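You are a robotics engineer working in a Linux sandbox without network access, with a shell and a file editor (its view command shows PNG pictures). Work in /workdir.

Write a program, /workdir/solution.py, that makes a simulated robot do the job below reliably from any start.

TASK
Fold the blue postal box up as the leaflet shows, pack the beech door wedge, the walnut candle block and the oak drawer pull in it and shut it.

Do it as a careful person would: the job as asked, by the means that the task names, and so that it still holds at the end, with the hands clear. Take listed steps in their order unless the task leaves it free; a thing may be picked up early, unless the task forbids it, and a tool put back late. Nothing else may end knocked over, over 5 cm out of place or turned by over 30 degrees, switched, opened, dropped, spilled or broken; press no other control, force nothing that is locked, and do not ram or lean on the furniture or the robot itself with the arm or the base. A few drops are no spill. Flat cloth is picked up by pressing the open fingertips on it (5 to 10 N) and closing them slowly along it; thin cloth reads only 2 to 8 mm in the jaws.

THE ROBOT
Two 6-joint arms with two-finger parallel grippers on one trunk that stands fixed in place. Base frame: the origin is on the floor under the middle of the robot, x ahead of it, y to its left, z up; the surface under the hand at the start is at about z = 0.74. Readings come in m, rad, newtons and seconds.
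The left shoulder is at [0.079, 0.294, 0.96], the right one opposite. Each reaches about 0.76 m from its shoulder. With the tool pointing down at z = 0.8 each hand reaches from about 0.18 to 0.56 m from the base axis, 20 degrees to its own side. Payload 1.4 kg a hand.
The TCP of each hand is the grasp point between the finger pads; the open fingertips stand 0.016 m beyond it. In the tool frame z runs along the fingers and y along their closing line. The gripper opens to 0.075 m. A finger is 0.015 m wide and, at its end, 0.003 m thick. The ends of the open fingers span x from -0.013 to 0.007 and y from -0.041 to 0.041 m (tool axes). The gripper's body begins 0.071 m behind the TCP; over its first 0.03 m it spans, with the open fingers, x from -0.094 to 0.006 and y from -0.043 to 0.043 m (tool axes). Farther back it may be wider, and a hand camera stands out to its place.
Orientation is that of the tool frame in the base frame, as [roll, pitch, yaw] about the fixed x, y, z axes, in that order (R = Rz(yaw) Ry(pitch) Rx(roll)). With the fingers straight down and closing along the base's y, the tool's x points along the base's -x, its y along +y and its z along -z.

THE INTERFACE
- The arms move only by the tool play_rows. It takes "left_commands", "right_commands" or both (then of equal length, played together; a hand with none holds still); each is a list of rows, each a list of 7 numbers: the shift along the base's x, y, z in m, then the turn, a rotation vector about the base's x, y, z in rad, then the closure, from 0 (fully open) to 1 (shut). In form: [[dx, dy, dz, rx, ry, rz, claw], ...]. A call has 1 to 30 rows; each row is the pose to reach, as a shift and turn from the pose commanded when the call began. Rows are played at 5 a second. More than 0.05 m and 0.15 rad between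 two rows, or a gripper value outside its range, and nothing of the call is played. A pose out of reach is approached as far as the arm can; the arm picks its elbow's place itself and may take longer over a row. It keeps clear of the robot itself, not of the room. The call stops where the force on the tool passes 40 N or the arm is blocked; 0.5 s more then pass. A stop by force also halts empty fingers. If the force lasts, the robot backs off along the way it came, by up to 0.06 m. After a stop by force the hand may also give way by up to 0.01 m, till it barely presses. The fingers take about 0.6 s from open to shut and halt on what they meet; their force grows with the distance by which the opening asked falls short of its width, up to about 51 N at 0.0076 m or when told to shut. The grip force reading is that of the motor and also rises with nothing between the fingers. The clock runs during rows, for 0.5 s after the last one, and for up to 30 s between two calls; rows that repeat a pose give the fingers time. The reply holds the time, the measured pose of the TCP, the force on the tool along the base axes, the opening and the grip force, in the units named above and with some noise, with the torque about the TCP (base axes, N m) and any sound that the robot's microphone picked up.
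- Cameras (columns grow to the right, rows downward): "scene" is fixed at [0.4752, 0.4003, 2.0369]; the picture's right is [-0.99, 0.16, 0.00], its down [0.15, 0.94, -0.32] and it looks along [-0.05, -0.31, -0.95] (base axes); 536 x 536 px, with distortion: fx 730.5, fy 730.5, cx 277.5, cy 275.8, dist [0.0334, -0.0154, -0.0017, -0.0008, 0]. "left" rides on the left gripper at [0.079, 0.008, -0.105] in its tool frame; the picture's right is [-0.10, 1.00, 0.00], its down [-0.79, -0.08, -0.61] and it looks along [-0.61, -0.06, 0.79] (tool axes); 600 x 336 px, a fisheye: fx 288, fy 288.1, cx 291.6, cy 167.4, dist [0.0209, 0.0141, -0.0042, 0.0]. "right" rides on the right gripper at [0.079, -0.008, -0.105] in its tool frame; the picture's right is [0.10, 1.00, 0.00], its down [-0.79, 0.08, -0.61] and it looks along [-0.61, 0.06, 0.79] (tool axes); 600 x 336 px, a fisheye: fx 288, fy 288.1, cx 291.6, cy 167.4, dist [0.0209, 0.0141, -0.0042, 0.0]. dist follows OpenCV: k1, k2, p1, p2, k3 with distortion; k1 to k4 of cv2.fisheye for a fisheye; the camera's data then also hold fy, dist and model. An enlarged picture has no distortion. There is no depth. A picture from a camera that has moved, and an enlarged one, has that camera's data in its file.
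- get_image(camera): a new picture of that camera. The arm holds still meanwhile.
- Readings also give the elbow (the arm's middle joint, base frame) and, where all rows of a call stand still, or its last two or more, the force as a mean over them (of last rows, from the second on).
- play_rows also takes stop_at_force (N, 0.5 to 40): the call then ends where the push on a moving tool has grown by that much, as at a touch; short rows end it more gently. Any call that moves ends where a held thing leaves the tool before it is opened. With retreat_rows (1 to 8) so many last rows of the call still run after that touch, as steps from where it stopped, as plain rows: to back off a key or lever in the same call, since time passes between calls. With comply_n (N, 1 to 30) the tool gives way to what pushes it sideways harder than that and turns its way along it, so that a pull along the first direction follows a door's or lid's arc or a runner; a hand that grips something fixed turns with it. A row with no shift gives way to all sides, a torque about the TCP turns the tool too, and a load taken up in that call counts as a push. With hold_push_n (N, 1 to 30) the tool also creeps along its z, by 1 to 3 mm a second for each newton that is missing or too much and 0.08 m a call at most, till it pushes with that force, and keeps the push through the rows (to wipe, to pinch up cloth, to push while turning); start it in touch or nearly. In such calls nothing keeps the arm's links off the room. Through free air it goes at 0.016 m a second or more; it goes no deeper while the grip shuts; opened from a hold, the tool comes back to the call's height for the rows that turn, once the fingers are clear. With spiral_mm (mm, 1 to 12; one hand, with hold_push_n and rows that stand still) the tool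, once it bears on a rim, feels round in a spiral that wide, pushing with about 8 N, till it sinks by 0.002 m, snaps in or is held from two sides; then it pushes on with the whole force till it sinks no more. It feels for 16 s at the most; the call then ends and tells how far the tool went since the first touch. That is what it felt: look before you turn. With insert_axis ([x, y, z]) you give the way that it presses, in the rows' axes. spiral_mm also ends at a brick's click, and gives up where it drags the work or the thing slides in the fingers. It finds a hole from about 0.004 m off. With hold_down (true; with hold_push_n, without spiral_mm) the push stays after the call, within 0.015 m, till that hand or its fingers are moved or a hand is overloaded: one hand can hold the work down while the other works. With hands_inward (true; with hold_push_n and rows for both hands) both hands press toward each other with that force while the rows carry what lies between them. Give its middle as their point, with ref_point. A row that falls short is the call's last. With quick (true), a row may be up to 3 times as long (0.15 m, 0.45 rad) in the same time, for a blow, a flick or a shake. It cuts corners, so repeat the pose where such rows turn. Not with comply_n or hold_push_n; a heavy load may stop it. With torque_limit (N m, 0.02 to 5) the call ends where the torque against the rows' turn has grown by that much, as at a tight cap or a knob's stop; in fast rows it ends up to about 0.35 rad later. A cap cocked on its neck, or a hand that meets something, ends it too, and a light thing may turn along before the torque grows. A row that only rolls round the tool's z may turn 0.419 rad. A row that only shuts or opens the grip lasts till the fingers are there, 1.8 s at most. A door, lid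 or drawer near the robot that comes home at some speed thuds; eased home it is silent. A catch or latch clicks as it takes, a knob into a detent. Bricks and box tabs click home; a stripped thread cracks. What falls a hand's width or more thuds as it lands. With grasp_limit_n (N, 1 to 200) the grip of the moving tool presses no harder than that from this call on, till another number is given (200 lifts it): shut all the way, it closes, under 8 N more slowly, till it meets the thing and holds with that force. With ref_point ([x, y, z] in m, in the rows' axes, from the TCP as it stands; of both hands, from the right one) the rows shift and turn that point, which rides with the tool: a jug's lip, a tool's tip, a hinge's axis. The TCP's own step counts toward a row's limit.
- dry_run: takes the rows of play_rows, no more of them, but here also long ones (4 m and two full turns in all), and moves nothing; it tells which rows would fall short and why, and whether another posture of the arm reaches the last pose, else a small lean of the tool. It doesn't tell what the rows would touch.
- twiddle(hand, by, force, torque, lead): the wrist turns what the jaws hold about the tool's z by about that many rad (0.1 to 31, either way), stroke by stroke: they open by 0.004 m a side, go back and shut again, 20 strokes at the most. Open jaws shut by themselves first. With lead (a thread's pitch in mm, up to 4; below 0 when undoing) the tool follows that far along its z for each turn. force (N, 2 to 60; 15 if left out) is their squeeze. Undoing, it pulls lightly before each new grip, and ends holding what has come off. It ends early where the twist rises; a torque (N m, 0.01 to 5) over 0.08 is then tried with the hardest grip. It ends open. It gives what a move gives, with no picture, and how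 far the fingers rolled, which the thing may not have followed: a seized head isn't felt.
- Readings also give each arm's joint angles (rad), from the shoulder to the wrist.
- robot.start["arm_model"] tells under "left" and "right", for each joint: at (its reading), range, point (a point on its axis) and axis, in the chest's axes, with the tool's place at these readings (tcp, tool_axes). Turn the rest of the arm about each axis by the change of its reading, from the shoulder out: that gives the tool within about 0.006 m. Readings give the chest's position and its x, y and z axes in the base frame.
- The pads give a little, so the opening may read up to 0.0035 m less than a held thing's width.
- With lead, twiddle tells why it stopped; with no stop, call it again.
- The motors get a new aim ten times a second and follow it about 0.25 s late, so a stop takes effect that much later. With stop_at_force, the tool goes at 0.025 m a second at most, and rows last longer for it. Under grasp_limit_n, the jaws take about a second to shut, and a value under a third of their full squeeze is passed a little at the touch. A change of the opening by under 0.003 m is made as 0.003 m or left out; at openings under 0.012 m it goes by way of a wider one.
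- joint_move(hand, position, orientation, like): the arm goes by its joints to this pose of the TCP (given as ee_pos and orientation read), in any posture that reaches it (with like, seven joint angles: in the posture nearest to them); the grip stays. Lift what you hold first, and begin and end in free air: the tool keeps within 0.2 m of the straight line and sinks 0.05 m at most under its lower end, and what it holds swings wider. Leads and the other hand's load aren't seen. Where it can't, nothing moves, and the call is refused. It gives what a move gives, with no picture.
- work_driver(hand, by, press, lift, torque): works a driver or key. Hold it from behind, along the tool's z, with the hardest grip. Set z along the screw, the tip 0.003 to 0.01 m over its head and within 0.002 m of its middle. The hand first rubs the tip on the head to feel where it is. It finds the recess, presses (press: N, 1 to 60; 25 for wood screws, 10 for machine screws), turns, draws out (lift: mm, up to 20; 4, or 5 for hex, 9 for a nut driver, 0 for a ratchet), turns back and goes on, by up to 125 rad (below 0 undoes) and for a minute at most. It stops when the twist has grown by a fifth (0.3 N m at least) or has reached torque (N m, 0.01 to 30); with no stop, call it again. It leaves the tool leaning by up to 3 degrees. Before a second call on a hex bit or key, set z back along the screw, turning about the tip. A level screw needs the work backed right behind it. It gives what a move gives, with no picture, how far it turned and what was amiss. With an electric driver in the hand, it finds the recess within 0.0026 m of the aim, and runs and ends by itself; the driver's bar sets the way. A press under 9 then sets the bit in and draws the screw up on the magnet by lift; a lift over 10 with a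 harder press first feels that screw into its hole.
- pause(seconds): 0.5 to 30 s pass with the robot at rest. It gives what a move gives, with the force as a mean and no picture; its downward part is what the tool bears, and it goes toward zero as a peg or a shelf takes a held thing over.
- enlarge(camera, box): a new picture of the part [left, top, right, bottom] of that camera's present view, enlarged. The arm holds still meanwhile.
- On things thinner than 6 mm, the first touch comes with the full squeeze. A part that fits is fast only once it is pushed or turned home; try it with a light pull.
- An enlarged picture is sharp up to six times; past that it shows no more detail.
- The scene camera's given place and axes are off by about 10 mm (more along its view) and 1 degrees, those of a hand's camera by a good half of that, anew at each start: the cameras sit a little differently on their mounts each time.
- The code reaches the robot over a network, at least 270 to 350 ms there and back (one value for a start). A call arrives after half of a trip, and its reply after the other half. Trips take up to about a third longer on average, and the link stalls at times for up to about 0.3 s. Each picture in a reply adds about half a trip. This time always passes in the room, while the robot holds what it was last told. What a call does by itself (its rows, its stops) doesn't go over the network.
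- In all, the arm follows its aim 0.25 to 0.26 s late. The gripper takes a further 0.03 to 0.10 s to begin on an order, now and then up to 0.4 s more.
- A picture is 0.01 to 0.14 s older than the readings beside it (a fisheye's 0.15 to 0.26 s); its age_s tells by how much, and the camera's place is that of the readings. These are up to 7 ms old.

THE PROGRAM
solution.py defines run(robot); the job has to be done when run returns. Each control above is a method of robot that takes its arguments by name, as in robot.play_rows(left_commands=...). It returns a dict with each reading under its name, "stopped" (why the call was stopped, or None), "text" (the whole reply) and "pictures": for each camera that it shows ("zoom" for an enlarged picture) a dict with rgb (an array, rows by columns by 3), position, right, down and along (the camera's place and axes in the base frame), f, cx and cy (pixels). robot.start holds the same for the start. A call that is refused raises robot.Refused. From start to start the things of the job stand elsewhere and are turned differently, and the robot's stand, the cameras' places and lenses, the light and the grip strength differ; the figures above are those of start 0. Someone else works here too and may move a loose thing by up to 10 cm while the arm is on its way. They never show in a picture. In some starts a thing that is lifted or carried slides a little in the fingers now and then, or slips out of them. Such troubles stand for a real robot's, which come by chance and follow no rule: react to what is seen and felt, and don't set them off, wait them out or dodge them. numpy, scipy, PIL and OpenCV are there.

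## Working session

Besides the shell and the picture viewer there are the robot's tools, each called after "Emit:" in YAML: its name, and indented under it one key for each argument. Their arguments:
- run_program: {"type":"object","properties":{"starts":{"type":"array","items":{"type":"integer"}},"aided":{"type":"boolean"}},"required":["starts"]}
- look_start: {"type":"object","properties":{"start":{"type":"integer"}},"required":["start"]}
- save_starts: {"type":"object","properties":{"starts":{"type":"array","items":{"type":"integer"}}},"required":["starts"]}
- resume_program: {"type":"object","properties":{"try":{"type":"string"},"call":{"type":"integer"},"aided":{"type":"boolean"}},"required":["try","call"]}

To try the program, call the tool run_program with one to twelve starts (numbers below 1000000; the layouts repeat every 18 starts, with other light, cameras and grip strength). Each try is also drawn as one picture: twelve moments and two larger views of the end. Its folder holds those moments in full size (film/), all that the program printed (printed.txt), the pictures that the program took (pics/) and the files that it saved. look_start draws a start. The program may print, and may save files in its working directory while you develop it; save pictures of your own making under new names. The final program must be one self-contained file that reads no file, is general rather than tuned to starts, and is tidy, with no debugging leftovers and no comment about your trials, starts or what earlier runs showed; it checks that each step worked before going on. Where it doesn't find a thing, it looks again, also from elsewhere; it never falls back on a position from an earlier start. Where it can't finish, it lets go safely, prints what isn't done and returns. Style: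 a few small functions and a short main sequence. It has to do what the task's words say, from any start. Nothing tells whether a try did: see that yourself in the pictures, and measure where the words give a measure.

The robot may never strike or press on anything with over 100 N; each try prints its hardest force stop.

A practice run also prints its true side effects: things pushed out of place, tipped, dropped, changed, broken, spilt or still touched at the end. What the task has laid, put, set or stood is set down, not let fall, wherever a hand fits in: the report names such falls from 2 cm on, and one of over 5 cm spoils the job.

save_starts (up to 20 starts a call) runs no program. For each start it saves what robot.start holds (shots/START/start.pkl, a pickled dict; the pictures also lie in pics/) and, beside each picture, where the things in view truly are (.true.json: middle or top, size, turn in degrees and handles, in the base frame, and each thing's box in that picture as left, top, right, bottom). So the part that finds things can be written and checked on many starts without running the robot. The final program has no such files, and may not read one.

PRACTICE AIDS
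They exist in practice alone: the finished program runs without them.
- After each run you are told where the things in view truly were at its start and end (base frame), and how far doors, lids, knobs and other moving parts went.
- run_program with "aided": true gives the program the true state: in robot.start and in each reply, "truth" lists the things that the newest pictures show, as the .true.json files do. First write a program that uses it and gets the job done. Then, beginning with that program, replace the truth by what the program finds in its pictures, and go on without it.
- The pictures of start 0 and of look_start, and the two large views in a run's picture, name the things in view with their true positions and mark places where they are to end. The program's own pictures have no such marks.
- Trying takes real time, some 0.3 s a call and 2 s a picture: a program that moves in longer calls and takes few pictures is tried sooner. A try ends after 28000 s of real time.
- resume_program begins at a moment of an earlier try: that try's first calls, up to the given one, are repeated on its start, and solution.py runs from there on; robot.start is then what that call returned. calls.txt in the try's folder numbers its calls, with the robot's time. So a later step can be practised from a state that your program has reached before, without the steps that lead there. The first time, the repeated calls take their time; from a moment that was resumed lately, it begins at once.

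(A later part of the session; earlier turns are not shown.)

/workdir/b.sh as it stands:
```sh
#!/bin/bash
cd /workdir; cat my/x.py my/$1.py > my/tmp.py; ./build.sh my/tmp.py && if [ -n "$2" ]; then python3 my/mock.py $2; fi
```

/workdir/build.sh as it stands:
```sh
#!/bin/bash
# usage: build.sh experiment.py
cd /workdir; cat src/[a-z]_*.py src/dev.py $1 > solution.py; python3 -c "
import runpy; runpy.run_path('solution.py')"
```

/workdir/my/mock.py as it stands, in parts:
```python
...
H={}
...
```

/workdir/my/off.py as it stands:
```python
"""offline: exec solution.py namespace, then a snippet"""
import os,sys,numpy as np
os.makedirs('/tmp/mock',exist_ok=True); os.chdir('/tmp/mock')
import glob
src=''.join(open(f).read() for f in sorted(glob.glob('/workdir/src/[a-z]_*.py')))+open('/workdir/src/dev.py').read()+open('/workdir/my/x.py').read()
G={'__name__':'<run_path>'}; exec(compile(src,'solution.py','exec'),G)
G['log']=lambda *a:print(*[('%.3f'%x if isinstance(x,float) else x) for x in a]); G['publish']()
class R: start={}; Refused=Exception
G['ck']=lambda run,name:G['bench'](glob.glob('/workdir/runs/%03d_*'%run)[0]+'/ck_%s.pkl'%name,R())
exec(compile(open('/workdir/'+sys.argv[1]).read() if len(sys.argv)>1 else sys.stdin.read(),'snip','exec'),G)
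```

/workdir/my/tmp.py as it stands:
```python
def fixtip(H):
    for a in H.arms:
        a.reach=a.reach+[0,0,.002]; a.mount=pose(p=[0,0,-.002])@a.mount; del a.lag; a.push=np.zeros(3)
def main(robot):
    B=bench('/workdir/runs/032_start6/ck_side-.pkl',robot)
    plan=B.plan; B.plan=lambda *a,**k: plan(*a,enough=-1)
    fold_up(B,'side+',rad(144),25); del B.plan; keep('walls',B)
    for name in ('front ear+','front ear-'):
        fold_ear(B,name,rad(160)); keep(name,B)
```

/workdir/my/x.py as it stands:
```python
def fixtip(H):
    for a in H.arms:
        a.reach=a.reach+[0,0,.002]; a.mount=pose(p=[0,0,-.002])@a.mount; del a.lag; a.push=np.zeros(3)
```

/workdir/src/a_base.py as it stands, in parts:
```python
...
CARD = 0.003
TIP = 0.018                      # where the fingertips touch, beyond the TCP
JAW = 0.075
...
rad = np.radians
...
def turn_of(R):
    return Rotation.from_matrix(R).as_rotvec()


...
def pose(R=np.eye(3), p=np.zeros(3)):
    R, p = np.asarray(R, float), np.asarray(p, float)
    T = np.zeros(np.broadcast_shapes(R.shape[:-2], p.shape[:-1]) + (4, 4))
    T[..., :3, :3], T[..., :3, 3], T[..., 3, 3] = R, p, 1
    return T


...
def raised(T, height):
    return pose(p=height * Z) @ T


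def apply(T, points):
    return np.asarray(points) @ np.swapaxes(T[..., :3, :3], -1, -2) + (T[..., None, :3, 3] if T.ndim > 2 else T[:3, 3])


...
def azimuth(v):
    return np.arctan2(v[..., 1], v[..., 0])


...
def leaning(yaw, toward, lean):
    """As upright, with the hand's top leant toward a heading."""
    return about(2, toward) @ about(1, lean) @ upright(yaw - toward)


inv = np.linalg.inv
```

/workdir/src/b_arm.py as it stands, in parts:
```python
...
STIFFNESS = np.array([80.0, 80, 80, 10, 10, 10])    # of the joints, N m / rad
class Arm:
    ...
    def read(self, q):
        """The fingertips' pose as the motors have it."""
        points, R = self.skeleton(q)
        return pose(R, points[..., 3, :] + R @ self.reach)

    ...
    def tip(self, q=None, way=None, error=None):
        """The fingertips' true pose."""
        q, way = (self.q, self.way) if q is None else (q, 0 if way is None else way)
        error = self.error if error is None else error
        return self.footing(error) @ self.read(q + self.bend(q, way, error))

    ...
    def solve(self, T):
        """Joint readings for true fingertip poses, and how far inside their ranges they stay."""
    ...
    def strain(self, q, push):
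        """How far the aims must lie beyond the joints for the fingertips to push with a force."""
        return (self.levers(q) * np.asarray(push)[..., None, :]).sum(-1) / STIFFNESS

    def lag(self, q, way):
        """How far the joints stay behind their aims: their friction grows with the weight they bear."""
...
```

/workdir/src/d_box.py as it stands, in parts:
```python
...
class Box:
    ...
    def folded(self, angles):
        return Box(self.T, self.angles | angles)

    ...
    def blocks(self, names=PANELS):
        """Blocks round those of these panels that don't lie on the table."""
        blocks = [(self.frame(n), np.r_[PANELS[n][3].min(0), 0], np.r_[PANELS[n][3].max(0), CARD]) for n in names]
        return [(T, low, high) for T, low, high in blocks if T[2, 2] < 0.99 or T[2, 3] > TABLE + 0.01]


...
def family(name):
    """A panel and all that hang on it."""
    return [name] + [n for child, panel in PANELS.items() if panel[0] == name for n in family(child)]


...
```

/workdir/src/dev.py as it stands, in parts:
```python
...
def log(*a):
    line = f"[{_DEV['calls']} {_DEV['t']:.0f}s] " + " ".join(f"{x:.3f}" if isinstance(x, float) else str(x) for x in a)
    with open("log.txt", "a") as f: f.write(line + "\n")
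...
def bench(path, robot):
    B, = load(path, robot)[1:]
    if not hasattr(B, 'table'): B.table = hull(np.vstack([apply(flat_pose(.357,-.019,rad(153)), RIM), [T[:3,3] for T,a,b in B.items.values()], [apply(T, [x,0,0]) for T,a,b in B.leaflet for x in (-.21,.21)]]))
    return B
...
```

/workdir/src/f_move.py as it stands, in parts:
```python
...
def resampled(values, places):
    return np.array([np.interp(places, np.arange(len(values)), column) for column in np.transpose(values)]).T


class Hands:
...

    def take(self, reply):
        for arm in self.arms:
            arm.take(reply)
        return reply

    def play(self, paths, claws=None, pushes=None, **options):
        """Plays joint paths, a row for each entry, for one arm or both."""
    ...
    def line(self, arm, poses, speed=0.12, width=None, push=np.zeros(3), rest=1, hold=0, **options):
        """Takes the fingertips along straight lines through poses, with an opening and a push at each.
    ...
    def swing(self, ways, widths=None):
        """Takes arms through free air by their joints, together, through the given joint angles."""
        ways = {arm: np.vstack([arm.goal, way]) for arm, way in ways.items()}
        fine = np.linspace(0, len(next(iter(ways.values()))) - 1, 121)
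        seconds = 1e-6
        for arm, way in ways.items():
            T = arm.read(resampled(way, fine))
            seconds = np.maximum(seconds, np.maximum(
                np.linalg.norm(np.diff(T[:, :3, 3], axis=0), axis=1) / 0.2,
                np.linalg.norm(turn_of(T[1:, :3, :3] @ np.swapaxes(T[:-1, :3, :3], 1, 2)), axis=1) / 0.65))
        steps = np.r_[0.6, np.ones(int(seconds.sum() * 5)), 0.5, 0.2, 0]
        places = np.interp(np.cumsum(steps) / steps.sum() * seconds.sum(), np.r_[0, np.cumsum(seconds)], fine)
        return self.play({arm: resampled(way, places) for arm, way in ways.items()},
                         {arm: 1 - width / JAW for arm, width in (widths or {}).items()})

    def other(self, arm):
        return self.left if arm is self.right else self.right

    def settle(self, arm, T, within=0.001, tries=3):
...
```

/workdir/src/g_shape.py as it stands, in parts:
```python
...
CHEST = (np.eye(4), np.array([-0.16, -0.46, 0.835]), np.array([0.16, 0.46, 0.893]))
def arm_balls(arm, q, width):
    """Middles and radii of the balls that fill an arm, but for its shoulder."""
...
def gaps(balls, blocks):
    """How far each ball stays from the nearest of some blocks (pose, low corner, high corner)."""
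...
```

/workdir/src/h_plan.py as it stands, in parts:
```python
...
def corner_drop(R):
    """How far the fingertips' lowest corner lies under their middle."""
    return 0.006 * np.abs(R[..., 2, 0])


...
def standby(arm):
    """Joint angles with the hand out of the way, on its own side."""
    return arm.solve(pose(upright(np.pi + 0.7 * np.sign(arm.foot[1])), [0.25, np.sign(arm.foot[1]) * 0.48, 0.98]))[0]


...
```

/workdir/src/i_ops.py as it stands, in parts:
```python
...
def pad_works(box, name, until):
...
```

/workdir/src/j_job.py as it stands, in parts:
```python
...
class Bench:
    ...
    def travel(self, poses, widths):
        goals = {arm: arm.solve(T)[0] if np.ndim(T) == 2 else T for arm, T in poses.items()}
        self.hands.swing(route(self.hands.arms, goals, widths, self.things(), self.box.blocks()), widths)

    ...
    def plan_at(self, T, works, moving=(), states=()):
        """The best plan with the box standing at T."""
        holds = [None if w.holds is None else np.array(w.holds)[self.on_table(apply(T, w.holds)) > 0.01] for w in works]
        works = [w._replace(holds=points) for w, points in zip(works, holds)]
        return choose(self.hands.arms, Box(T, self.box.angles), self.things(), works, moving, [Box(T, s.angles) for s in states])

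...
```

```bash
cd /workdir && cat > my/l.sh <<'E'
#!/bin/bash
d=$(ls -d /workdir/runs/* | sort | tail -1); echo $d; grep -v "^$" $d/log.txt | grep -Ev "${3:-zzzz}" | sed -e 's/np.float64//g; s/  */ /g; s/\[ /[/g; s/ tilt 0\b//; s/, 0.74[0-9]\]/]/; s/ [0-9]*s\]/]/' | cut -c1-${2:-220} | tail -${1:-40}
E
my/l.sh 70 170 "angle|route"
```

```text
/workdir/runs/033_start6
[86] plan ['side+'] 0.007 right 2.3s p[124. -45. 55.] cam 93 lean 30 to 81 HOLD p[-49. -63. 6.] cam 116 lean 30 to -91
[90] at [125.7 -37.7 4.2] off [1.2 7.3 -0.6] w 39.9 box [0.392, -0.037] yaw 152.0 side-=83.0
[91] TEXT ['stopped in row 6 (left hand): the arm was blocked (hand on something outside); the commanded pose is now the measured one']
[91] STOPPED stopped in row 6 (left hand): the arm was blocked (hand on something outside); the commanded pose is now the measured one
[91] at [116.5 -38.6 5.2] off [-1. 6.4 0.4] w 39.9 box [0.392, -0.037] yaw 152.0 side-=83.0
[92] TEXT ['stopped in row 10 (left hand): the arm was blocked (hand on something outside); the commanded pose is now the measured one']
[92] STOPPED stopped in row 10 (left hand): the arm was blocked (hand on something outside); the commanded pose is now the measured one
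[92] at [105.4 -19.2 16.7] off [3.9 25.8 -19.4] w 39.9 box [0.397, -0.046] yaw 157.0 side-=83.0
[93] at [120.3 -46.6 45.5] off [-4.2 -1.6 0.8] w 39.9 box [0.397, -0.046] yaw 157.0 side-=82.9
[94] at [121.5 -39. 4.4] off [-3. 6. -0.4] w 39.9 box [0.397, -0.046] yaw 157.0 side-=82.9
[95] at [111.4 -37.2 4.3] off [-6.1 7.8 -0.4] w 41.0 box [0.397, -0.046] yaw 157.0 side-=82.9
[96] TEXT ['stopped in row 7 (left hand): the arm was blocked (hand on something outside); the commanded pose is now the measured one']
[96] STOPPED stopped in row 7 (left hand): the arm was blocked (hand on something outside); the commanded pose is now the measured one
[96] at [109.5 -35.3 31.6] off [8.1 9.7 -4.5] w 40.3 box [0.398, -0.048] yaw 158.0 tilt 2 side+=26.9 side-=82.9
[97] at [116.5 -43.5 44.4] off [-8. 1.5 -0.3] w 39.9 box [0.398, -0.048] yaw 158.0 side+=12.0 side-=82.9
[98] at [116.6 -44.1 6.7] off [-7.9 0.9 1. ] w 39.9 box [0.398, -0.048] yaw 158.0 side+=11.3 side-=82.9
[99] at [112.5 -42.7 5.7] off [-5. 2.3 0. ] w 40.7 box [0.398, -0.048] yaw 158.0 side+=10.9 side-=82.9
[100] at [105.8 -43.1 21.3] off [-7.6 1.9 1.8] w 40.7 box [0.398, -0.048] yaw 158.0 side+=29.0 side-=82.9
[101] at [102.3 -42.8 28.7] off [-6.9 2.2 -1.9] w 40.7 box [0.398, -0.048] yaw 158.0 side+=38.4 side-=82.9
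[102] at [94. -43.3 38.2] off [-9.6 1.7 -0.3] w 40.3 box [0.398, -0.048] yaw 158.0 side+=53.3 side-=82.9
[103] at [82.2 -43.1 45. ] off [-9.2 1.9 -0.8] w 40.3 box [0.398, -0.048] yaw 158.0 side+=69.3 side-=82.9
[104] at [53.1 -43.2 46.9] off [-5.9 1.8 0.7] w 40.3 box [0.398, -0.048] yaw 158.0 side+=107.9 side-=82.9
[105] at [34. -42.6 34.5] off [-6.8 2.4 2. ] w 40.3 box [0.398, -0.048] yaw 158.0 side+=138.4 back ear+=-6.5 front ear+=-6.5 side-=82.9
[106] at [33. -42.3 33.5] off [-7.6 2.7 2. ] w 40.3 box [0.398, -0.048] yaw 158.0 side+=139.8 back ear+=-10.6 front ear+=-10.7 side-=82.9
[107] box [0.398, -0.049] yaw 158.0 side+=142.4 back ear+=-17.6 front ear+=-17.6 side-=82.9
[108] at [82.3 -44.6 79.2] off [-9.7 0.4 0. ] w 39.9 box [0.398, -0.049] yaw 158.0 side+=84.9 back ear+=-5.4 front ear+=-5.5 side-=82.9
[109] CHECKPOINT walls call 109
[109] plan ['front ear+'] 0.019 left 0.1s p[90. -112. 75.] cam 96 lean 0 to -180 HOLD p[0. 110. 3.] cam 34 lean 12 to 113
[112] at [97.5 -110.5 19.3] off [7.7 1.8 -12.7] w 30.0 box [0.398, -0.049] yaw 158.0 side+=84.9 back ear+=-5.4 front ear+=-5.5 side-=82.8?
[113] at [93.2 -110.4 18.6] off [3.4 2. -13.4] w 3.0 box [0.397, -0.048] yaw 158.0 side+=90.2 back ear+=-5.4 front ear+=-6.0 side-=82.8?
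[114] at [70.1 -104.2 19.4] off [5.2 0.5 -12.6] w 3.4 box [0.397, -0.048] yaw 158.0 side+=90.3 back ear+=-5.4 front ear+=37.0 side-=82.8
[115] at [56.1 -73.1 19.5] off [3.1 -0.4 -12.5] w 3.4 box [0.397, -0.048] yaw 158.0 side+=89.3 back ear+=-5.4 front ear+=98.7 side-=82.8?
[116] at [77.6 -47. 20.1] off [2.7 -0.4 -11.9] w 3.8 box [0.397, -0.048] yaw 158.0 side+=83.6 back ear+=-5.4 front ear+=156.6 side-=82.8?
[117] TEXT ['stopped in row 4 (left hand): the held thing left the tool; the commanded pose is now the measured one']
[117] STOPPED stopped in row 4 (left hand): the held thing left the tool; the commanded pose is now the measured one
[117] at [71.9 -49.4 19.2] off [19.4 30.4 -12.8] w 3.0 box [0.397, -0.048] yaw 158.0 side+=86.3 back ear+=-5.4 front ear+=147.2 side-=82.8?
[118] at [53.5 -81.1 74. ] off [1. -1.2 -1. ] w 18.2 box [0.397, -0.048] yaw 158.0 side+=81.4 back ear+=-5.4 front ear+=84.1 side-=82.8?
[119] CHECKPOINT front ear+ call 119
[119] search -1 1694 0.013 1.4s
[119] plan ['floor'] 0.020 left 0.0s p[86. 0. 76.] cam -90 lean 0 to -180
[125] slid to [0.36 -0.03] 157.571
[125] plan ['front ear-'] 0.017 left 30.1s p[-87. -122. 75.] cam -90 lean 0 to -180 HOLD p[-60. 180. 4.] cam -14 lean 12 to -157
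[128] at [-85.9 -122.6 31.6] off [0.9 -0.1 -0.4] w 29.6 box [0.368, -0.028] yaw 157.0 side+=85.2? back ear+=-5.4? front ear+=84.0 side-=82.6
[129] at [-86.4 -122.5 31.6] off [0.4 0. -0.4] w 3.4 box [0.368, -0.028] yaw 157.0 side+=85.2? back ear+=-5.4? front ear+=84.0 side-=90.8
[130] at [-56.4 -111.5 29.4] off [-0.1 -1. -2.6] w 3.4 box [0.368, -0.028] yaw 157.0 side+=85.2? back ear+=-5.4? front ear+=84.0 side-=90.8 front ear-=41.3
[131] at [-41.2 -70.7 28.9] off [2.2 -1.1 -3.1] w 3.4 box [0.367, -0.028] yaw 157.0 side+=85.2? back ear+=-5.4? front ear+=84.0 side-=90.2 front ear-=99.0
[132] at [-67.1 -36.7 29.1] off [4.4 0.4 -2.9] w 3.8 box [0.367, -0.028] yaw 157.0 side+=85.2? back ear+=-5.4? front ear+=84.0 side-=89.4 front ear-=154.2
[133] TEXT ['stopped in row 4 (left hand): the held thing left the tool; the commanded pose is now the measured one']
[133] STOPPED stopped in row 4 (left hand): the held thing left the tool; the commanded pose is now the measured one
[133] at [-56.3 -43.7 29.1] off [-13.8 36.5 -2.9] w 3.4 box [0.367, -0.028] yaw 157.0 side+=85.2? back ear+=-5.4? front ear+=84.0 side-=89.9 front ear-=138.7
[134] at [-44. -79.5 77.7] off [-1.5 0.8 2.7] w 19.4 box [0.367, -0.028] yaw 157.0 side+=85.2? back ear+=-5.4? front ear+=84.0 side-=81.1 front ear-=81.5
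[135] CHECKPOINT front ear- call 135
```

```bash
cd /workdir && python3 my/off.py <<'E'
B=ck(32,'side-'); name='side+'
def defl(arm,T,push):
    q=arm.solve(T)[0]; s=arm.strain(q,push); A,Bb=arm.read(q)@pose(p=-TIP*Z),arm.read(q+s)@pose(p=-TIP*Z)
    return 'dq %s  d %.0f mm rot %.3f'%(s.round(3),np.linalg.norm(Bb[:3,3]-A[:3,3])*1e3,np.linalg.norm(turn_of(Bb[:3,:3]@A[:3,:3].T)))
plan=B.plan_at(B.box.T,pad_works(B.box,name,rad(144)),family(name),[B.box.folded({name:a}) for a in rad([45,90,144])])
U=B.box.T[:3,0]; o=B.hands.other(plan.arm)
for n,s in ((18,4),(20,3),(20,7.8),(15,4)): print('anchor',n,s,defl(o,B.box.T@plan.hold,s*U-n*Z))
for f in (10,13): print('worker',f,defl(plan.arm,B.box.T@plan.work.strokes[1].poses[0],-f*U))
B=ck(22,'held'); U=B.box.T[:3,0]
print('e8',defl(B.hands.left,B.hands.left.tip(),-4*U-18*Z), defl(B.hands.right,B.hands.right.tip(),10*U))
E
grep -n "" runs/033_start6/calls.txt | sed -n 90,98p | cut -c1-200
```

```text
anchor 18 4 dq [ 0.004  0.117  0.069  0.097  0.235 -0.003]  d 119 mm rot 0.367
anchor 20 3 dq [0.003 0.127 0.07  0.076 0.259 0.003]  d 125 mm rot 0.377
anchor 20 7.8 dq [ 0.008  0.139  0.09   0.179  0.267 -0.017]  d 148 mm rot 0.483
anchor 15 4 dq [ 0.004  0.1    0.06   0.095  0.197 -0.005]  d 103 mm rot 0.320
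worker 10 dq [-0.055 -0.002 -0.005 -0.022  0.183 -0.044]  d 57 mm rot 0.215
worker 13 dq [-0.072 -0.003 -0.006 -0.029  0.239 -0.057]  d 74 mm rot 0.280
e8 dq [-0.011  0.082  0.039  0.057 -0.076  0.019]  d 66 mm rot 0.189 dq [ 0.044  0.013  0.024  0.154 -0.149  0.043]  d 64 mm rot 0.246
90:90 202.2 s play_rows
91:91 204.8 s play_rows
92:92 208.2 s play_rows
93:93 210.5 s play_rows
94:94 213.2 s play_rows
95:95 215.3 s play_rows
96:96 218.1 s play_rows
97:97 220.1 s play_rows
98:98 222.0 s play_rows
```

```bash
cd /workdir && python3 - <<'E'
s=open('src/f_move.py').read()
s=s.replace('''        return self.play({arm: resampled(way, places) for arm, way in ways.items()},
                         {arm: 1 - width / JAW for arm, width in (widths or {}).items()})
''','''        self.play({arm: resampled(way, places) for arm, way in ways.items()},
                  {arm: 1 - width / JAW for arm, width in (widths or {}).items()})
        astray = [arm for arm in ways if arm.recall_aim()]
        if astray:
            self.play({arm: [arm.goal] * 3 for arm in astray})
''')
open('src/f_move.py','w').write(s)
s=open('src/b_arm.py').read()
s=s.replace('''    def take(self, reply):''','''    def recall_aim(self):
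        """In free air the joints tell what the motors aim at; true if that isn't what was meant."""
        aim = self.q + self.lag(self.q, self.way)
        off = np.linalg.norm((self.read(aim) - self.read(self.aim))[:3] @ [[0, 0], [0, 0], [0, -0.1], [1, 1]], axis=0).max()
        log("   aim off", self.side, off * 1e3)
        if off > 0.006:
            self.aim = aim
        return off > 0.006

    def take(self, reply):''')
open('src/b_arm.py','w').write(s)
E
cat > my/e13.py <<'E'
def main(robot):
    B=bench('/workdir/runs/033_start6/ck_front ear-.pkl',robot); H=B.hands; arm=H.right
    p=apply(B.box.T,[-.04,.16,CARD]); az=azimuth(p-arm.foot)
    B.travel({H.left:standby(H.left)},{})
    for tag,R,mx in (('radial',leaning(az,az+np.pi,rad(45)),24),('tang',leaning(az,az-np.pi/2,rad(45)),28),('both',leaning(az,az-2.3,rad(50)),28),('vert',leaning(az,az+np.pi,rad(12)),34)):
        T=pose(R,p+corner_drop(R)*Z); log(tag,'margin',arm.solve(T)[1])
        B.travel({arm:raised(T,.05)},{arm:0})
        H.line(arm,[raised(T,.005),T,T],.06,push=[0*Z,-2*Z,-6*Z])
        for f in range(8,mx+1,2):
            a0=None
            r=H.line(arm,[T,T],push=-f*Z,rest=2)
            q=arm.q; aim=arm.solve(T)[0]; aim=aim+arm.strain(aim,-f*Z); A,Bb=arm.read(q)@pose(p=-TIP*Z),arm.read(aim)@pose(p=-TIP*Z)
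            log(f,'dq %s  d %.0f mm rot %.3f'%((aim-q).round(3),np.linalg.norm(Bb[:3,3]-A[:3,3])*1e3,np.linalg.norm(turn_of(Bb[:3,:3]@A[:3,:3].T))),arm.force)
            if r['stopped']: break
        H.line(arm,[arm.tip(),raised(T,.05)],.08)
E
./b.sh e13 60 | grep -E "margin|Error|Failed"
```

```text
    raise Failed("a hand can't reach")
<run_path>.Failed: a hand can't reach
[136 4s] radial margin -1.026
    raise Failed("a hand can't reach")
<run_path>.Failed: a hand can't reach
```

```bash
cd /workdir && sed -i 's/p=apply(B.box.T,\[-.04,.16,CARD\]);/p=apply(B.box.T,[-.04,.16,CARD]); P0=p;/; s/T=pose(R,p+corner_drop(R)\*Z);/p=apply(B.box.T,[-.02,.0,CARD]) if tag in ("radial","both") else P0; T=pose(R,p+corner_drop(R)*Z);/; s/rad(45)),24/rad(35)),26/; s/az-2.3,rad(50)/az-2.2,rad(40)/' my/e13.py && ./b.sh e13 70 | grep -E "margin|Error|Failed|route"
```

```text
    raise Failed("a hand can't reach")
<run_path>.Failed: a hand can't reach
[135 341s] route 0 2.744 0.000
[136 4s] radial margin -0.621
[136 4s] route 0.100 3.512 0.000
    raise Failed("a hand can't reach")
<run_path>.Failed: a hand can't reach
```

```bash
cd /workdir && sed -i 's/leaning(az,az/leaning(az+np.pi,az/g' my/e13.py && ./b.sh e13 70 | grep -E "margin|Error|Failed|route"
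```

```text
[135 341s] route 0 2.744 0.000
[136 4s] radial margin 0.865
[136 4s] route 0 1.203 0.000
[149 32s] tang margin 0.718
[149 32s] route 0 2.108 0.001
[163 61s] both margin 0.966
[163 61s] route 0 0.912 0.000
[177 89s] vert margin 0.776
[177 89s] route 0 0.515 0.000
```

Emit:
resume_program:
  try: "033_start6"
  call: 135
  aided: true

```text
start 6: the program ran to its end; ended at 457 s after 60 calls; force stops 1, the hardest at 40 N; side effects: none; picture: runs/034_start6/film.png
truly, at the start (base frame, m): blue postal box middle [0.357, -0.019, 0.741], turned 153.0 degrees; beech door wedge middle [0.608, 0.043, 0.754], turned 100.0 degrees; blue postal box inside top [0.356, -0.02, 0.743], turned 153.0 degrees; walnut candle block middle [0.675, -0.045, 0.754], turned 155.0 degrees; oak drawer pull middle [0.562, 0.226, 0.754], turned 47.0 degrees; blue postal box right front ear middle [0.305, 0.128, 0.741], turned to -0.0 degrees (shut 90.0, open 0.0); blue postal box front wall middle [0.405, 0.077, 0.741], turned to -0.0 degrees (shut 90.0, open 0.0); blue postal box wall top middle [0.418, 0.103, 0.741], turned to -0.0 degrees (shut 90.0, open 0.0); blue postal box right side middle [0.256, 0.032, 0.741], turned to 0.0 degrees (shut 90.0, open 0.0); blue postal box inner wall middle [0.431, 0.128, 0.741], turned to -0.0 degrees (shut 90.0, open 0.0); blue postal box back wall middle [0.308, -0.115, 0.741], turned to -0.0 degrees (shut 90.0, open 0.0); blue postal box lid middle [0.262, -0.206, 0.741], turned to 0.0 degrees (shut 90.0, open 0.0); blue postal box left back ear middle [0.409, -0.165, 0.741], turned to 0.0 degrees (shut 90.0, open 0.0); blue postal box left lid wing middle [0.352, -0.254, 0.741], turned to 0.0 degrees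 (shut 90.0, open 0.0); blue postal box right back ear middle [0.209, -0.064, 0.741], turned to 0.0 degrees (shut 90.0, open 0.0); blue postal box right lid wing middle [0.17, -0.163, 0.741], turned to 0.0 degrees (shut 90.0, open 0.0)
truly, at the end (base frame, m): blue postal box middle [0.368, -0.027, 0.742], turned 157.0 degrees; beech door wedge middle [0.608, 0.043, 0.754], turned 100.0 degrees; blue postal box inside top [0.367, -0.029, 0.743], turned 157.0 degrees; walnut candle block middle [0.675, -0.045, 0.754], turned 155.0 degrees; oak drawer pull middle [0.562, 0.226, 0.754], turned 47.0 degrees; blue postal box left back ear middle [0.41, -0.161, 0.767], turned to -0.3 degrees (shut 90.0, open 0.0); blue postal box lid middle [0.287, -0.22, 0.741], turned to 0.1 degrees (shut 90.0, open 0.0); blue postal box back wall middle [0.326, -0.126, 0.742], turned to -0.1 degrees (shut 90.0, open 0.0); blue postal box left lid wing middle [0.379, -0.263, 0.742], turned to 0.4 degrees (shut 90.0, open 0.0); blue postal box right back ear middle [0.242, -0.09, 0.767], turned to -5.4 degrees (shut 90.0, open 0.0); blue postal box right lid wing middle [0.192, -0.184, 0.742], turned to 0.1 degrees (shut 90.0, open 0.0); blue postal box lid flap middle [0.249, -0.31, 0.742], turned to 0.1 degrees (shut 90.0, open 0.0); blue postal box left side middle [0.451, -0.062, 0.767], turned to 81.0 degrees (shut 90.0, open 0.0); blue postal box right side middle [0.286, 0.007, 0.767], turned to 85.0 degrees (shut 90.0, open 0.0); blue postal box left front ear middle [0.457, 0.025, 0.771], turned to 81.3 degrees (shut 90.0, open 0.0); box leaflet middle [0.562, -0.336, 0.873], turned -130.0 degrees
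truly, parts that move: blue postal box right front ear turns from 90 (shut) to 0 (open) degrees: -0 at the start, -17.6 to 156.6 on the way, 83.9 at the end; blue postal box front wall turns from 90 (shut) to 0 (open) degrees: -0 at the start, -0 to 0.2 on the way, 0.1 at the end; blue postal box wall top turns from 90 (shut) to 0 (open) degrees: -0 at the start, -0 to -0 on the way, -0 at the end; blue postal box right side turns from 90 (shut) to 0 (open) degrees: 0 at the start, 0 to 142.4 on the way, 85 at the end; blue postal box inner wall turns from 90 (shut) to 0 (open) degrees: -0 at the start, -0 to -0 on the way, -0 at the end; blue postal box back wall turns from 90 (shut) to 0 (open) degrees: -0 at the start, -0.1 to 0.2 on the way, -0.1 at the end; blue postal box lid turns from 90 (shut) to 0 (open) degrees: 0 at the start, -0.2 to 0.1 on the way, 0.1 at the end; blue postal box left back ear turns from 90 (shut) to 0 (open) degrees: 0 at the start, -0.4 to 0 on the way, -0.3 at the end
```

```bash
cd /workdir && my/l.sh 70 130 "route|TEXT|\] (8|10|12) dq"
```

```text
/workdir/runs/034_start6
[136] aim off left 1.891
[136] radial margin 0.865
[137] aim off right 4.485
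[138] STOPPED stopped in row 6 (right hand): the force on the tool passed its limit at 40 N (the readings are from after the stop)
[142] 14 dq [-0.005 0.068 0.053 0.112 -0.017 -0.003] d 78 mm rot 0.233 [-3.7 -5.2 20.5]
[143] 16 dq [-0.005 0.077 0.06 0.131 -0.02 -0.002] d 88 mm rot 0.268 [-2.9 -3.7 21.6]
[144] 18 dq [-0.005 0.087 0.067 0.153 -0.024 -0.004] d 100 mm rot 0.307 [-1.9 -2.8 23.3]
[145] 20 dq [-0.007 0.091 0.073 0.174 -0.026 -0.003] d 109 mm rot 0.339 [-2.1 -3.7 24.7]
[146] 22 dq [-0.007 0.094 0.078 0.195 -0.029 -0.004] d 117 mm rot 0.368 [-2.5 -3.4 25.9]
[147] 24 dq [-0.007 0.104 0.085 0.218 -0.031 -0.005] d 129 mm rot 0.408 [-1.7 -2.6 25. ]
[148] 26 dq [-0.007 0.114 0.091 0.24 -0.034 -0.005] d 140 mm rot 0.448 [-2.8 -3. 25.1]
[149] tang margin 0.718
[150] aim off right 23.956
[156] 14 dq [0.005 0.053 -0.001 -0.12 0.153 -0.04 ] d 46 mm rot 0.184 [-0.9 1.3 14.7]
[157] 16 dq [0.005 0.06 0. -0.14 0.175 -0.047] d 53 mm rot 0.211 [-1.1 1. 18.6]
[158] 18 dq [0.005 0.066 0.002 -0.16 0.196 -0.053] d 60 mm rot 0.238 [-1.3 1.9 20.4]
[159] 20 dq [0.007 0.071 0.003 -0.18 0.215 -0.058] d 65 mm rot 0.264 [-5.1 2.2 22.9]
[160] 22 dq [0.007 0.078 0.005 -0.2 0.237 -0.064] d 71 mm rot 0.291 [-1.8 1.6 22.9]
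[161] 24 dq [0.007 0.084 0.006 -0.222 0.256 -0.07 ] d 78 mm rot 0.317 [-2.4 1.7 26.3]
[162] 26 dq [0.005 0.091 0.007 -0.243 0.277 -0.077] d 84 mm rot 0.343 [0.8 1.3 27.5]
[163] 28 dq [0.007 0.095 0.009 -0.263 0.298 -0.083] d 90 mm rot 0.371 [0.2 2.1 28.9]
[164] both margin 0.966
[165] aim off right 2.139
[170] 14 dq [0. 0.077 0.022 0.096 0.109 -0.047] d 65 mm rot 0.208 [0.3 -3.5 20.4]
[171] 16 dq [0. 0.084 0.026 0.11 0.127 -0.05 ] d 73 mm rot 0.239 [1.2 -2.2 21.7]
[172] 18 dq [0. 0.092 0.032 0.123 0.144 -0.055] d 82 mm rot 0.269 [-0.6 -3.5 23.5]
[173] 20 dq [0. 0.102 0.036 0.136 0.162 -0.06 ] d 91 mm rot 0.300 [-2.8 -3. 25.9]
[174] 22 dq [0. 0.108 0.037 0.152 0.181 -0.065] d 98 mm rot 0.329 [1.1 -2.3 26.7]
[175] 24 dq [0. 0.111 0.043 0.166 0.198 -0.07 ] d 105 mm rot 0.357 [-0.8 -3.4 27.4]
[176] 26 dq [-0.002 0.119 0.049 0.181 0.215 -0.075] d 115 mm rot 0.389 [2.2 -2.7 28.4]
[177] 28 dq [0. 0.128 0.054 0.197 0.234 -0.078] d 124 mm rot 0.423 [2.8 -1. 29.5]
[178] vert margin 0.776
[179] aim off right 0.959
[184] 14 dq [0.005 0.047 0.017 0.01 0.007 -0.002] d 24 mm rot 0.074 [0.2 1.5 16.1]
[185] 16 dq [0.005 0.053 0.021 0.014 0.009 -0.002] d 29 mm rot 0.088 [0.5 1.8 18.4]
[186] 18 dq [0.005 0.06 0.026 0.017 0.011 -0.003] d 34 mm rot 0.103 [1.6 2.2 19.8]
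[187] 20 dq [0.005 0.065 0.03 0.021 0.013 -0.001] d 38 mm rot 0.117 [-2.1 2.8 21.2]
[188] 22 dq [0.005 0.072 0.028 0.025 0.015 -0.002] d 41 mm rot 0.127 [0.9 2.1 22.1]
[189] 24 dq [0.005 0.079 0.032 0.029 0.017 -0.002] d 45 mm rot 0.141 [0.7 2.1 25. ]
[190] 26 dq [0.005 0.084 0.037 0.033 0.019 -0.003] d 50 mm rot 0.155 [-1.5 2.3 27. ]
[191] 28 dq [0.007 0.088 0.041 0.036 0.021 -0.003] d 53 mm rot 0.167 [-0.9 2.9 26.8]
[192] 30 dq [0.005 0.091 0.045 0.04 0.021 -0.004] d 57 mm rot 0.178 [1.6 2.3 28.3]
[193] 32 dq [0.005 0.096 0.05 0.043 0.023 -0.004] d 61 mm rot 0.190 [0.8 3.1 29.3]
[194] 34 dq [0.005 0.101 0.054 0.047 0.025 -0.005] d 65 mm rot 0.204 [1.9 2. 31. ]
```

```bash
cd /workdir && sed -n 1,12p runs/034_start6/log.txt | cut -c1-250; python3 my/off.py <<'E'
B=ck(33,'front ear-'); arm=B.hands.right
p=apply(B.box.T,[-.04,.16,CARD]); az=azimuth(p-arm.foot); P0=p
for tag,R,mx in (('radial',leaning(az+np.pi,az+np.pi,rad(35)),24),('tang',leaning(az+np.pi,az-np.pi/2,rad(45)),28),('both',leaning(az+np.pi,az-2.2,rad(40)),28),('vert',leaning(az+np.pi,az+np.pi,rad(12)),34)):
    p=apply(B.box.T,[-.02,.0,CARD]) if tag in ("radial","both") else P0
    T=pose(R,p); q=arm.solve(T)[0]
    N=arm.read(q+1e-5*np.eye(6))@pose(p=-TIP*Z); A=arm.read(q)@pose(p=-TIP*Z)
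    J=np.c_[N[:,:3,3]-A[:3,3],turn_of(N[:,:3,:3]@A[:3,:3].T)]/1e-5
    fr=(arm.lag(q,np.ones(6))-arm.lag(q,np.zeros(6)))*STIFFNESS
    M=inv(J)[:3]*fr
    S=np.array(np.meshgrid(*[[-1,1]]*6)).reshape(6,-1)
    print(tag,q,fr,np.linalg.norm(M@S,axis=0).max())
    b=arm_balls(arm,q,0); print(gaps(b,B.box.blocks()).min(), gaps(b,[CHEST]).min())
E
```

```text
[135 341s] route 0 2.744 0.000
[136 346s]    aim off left 1.891
[136 346s] radial margin 0.865
[136 346s] route 0 1.203 0.000
[137 349s]    aim off right 4.485
[138 351s] TEXT ['stopped in row 6 (right hand): the force on the tool passed its limit at 40 N (the readings are from after the stop); the commanded pose is now the measured one']
[138 351s] STOPPED stopped in row 6 (right hand): the force on the tool passed its limit at 40 N (the readings are from after the stop); the commanded pose is now the measured one
[139 353s] 8 dq [-0.004  0.043  0.022  0.06  -0.01  -0.001]  d 42 mm rot 0.126 [-5.7 -7.5 15.5]
[140 355s] 10 dq [-0.004  0.051  0.033  0.08  -0.012 -0.001]  d 55 mm rot 0.165 [-5.5 -6.4 17.7]
[141 356s] 12 dq [-0.005  0.059  0.047  0.092 -0.015 -0.002]  d 67 mm rot 0.198 [-4.9 -6.  19.8]
[142 358s] 14 dq [-0.005  0.068  0.053  0.112 -0.017 -0.003]  d 78 mm rot 0.233 [-3.7 -5.2 20.5]
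[143 360s] 16 dq [-0.005  0.077  0.06   0.131 -0.02  -0.002]  d 88 mm rot 0.268 [-2.9 -3.7 21.6]
radial [ 0.74   0.553  2.191 -0.214  1.738  0.377] [0.656 1.905 1.115 0.147 0.135 0.127] 11.756693312086023
-0.008495819742227313 0.06954593367296664
tang [-0.009  0.877  1.777  0.818  0.812 -0.45 ] [0.656 2.072 0.95  0.131 0.183 0.127] 13.314135477641523
0.00452898125416798 0.1050189843707594
both [ 0.436  0.66   2.089 -0.138  1.012  0.266] [0.656 1.992 1.085 0.141 0.168 0.127] 12.211227526639936
0.01254696290376172 0.10161260697068769
vert [0.358 0.422 2.28  0.203 1.527 0.053] [0.656 1.699 1.055 0.128 0.124 0.127] 10.84219988552064
0.01940430207494534 0.049042964503169056
```

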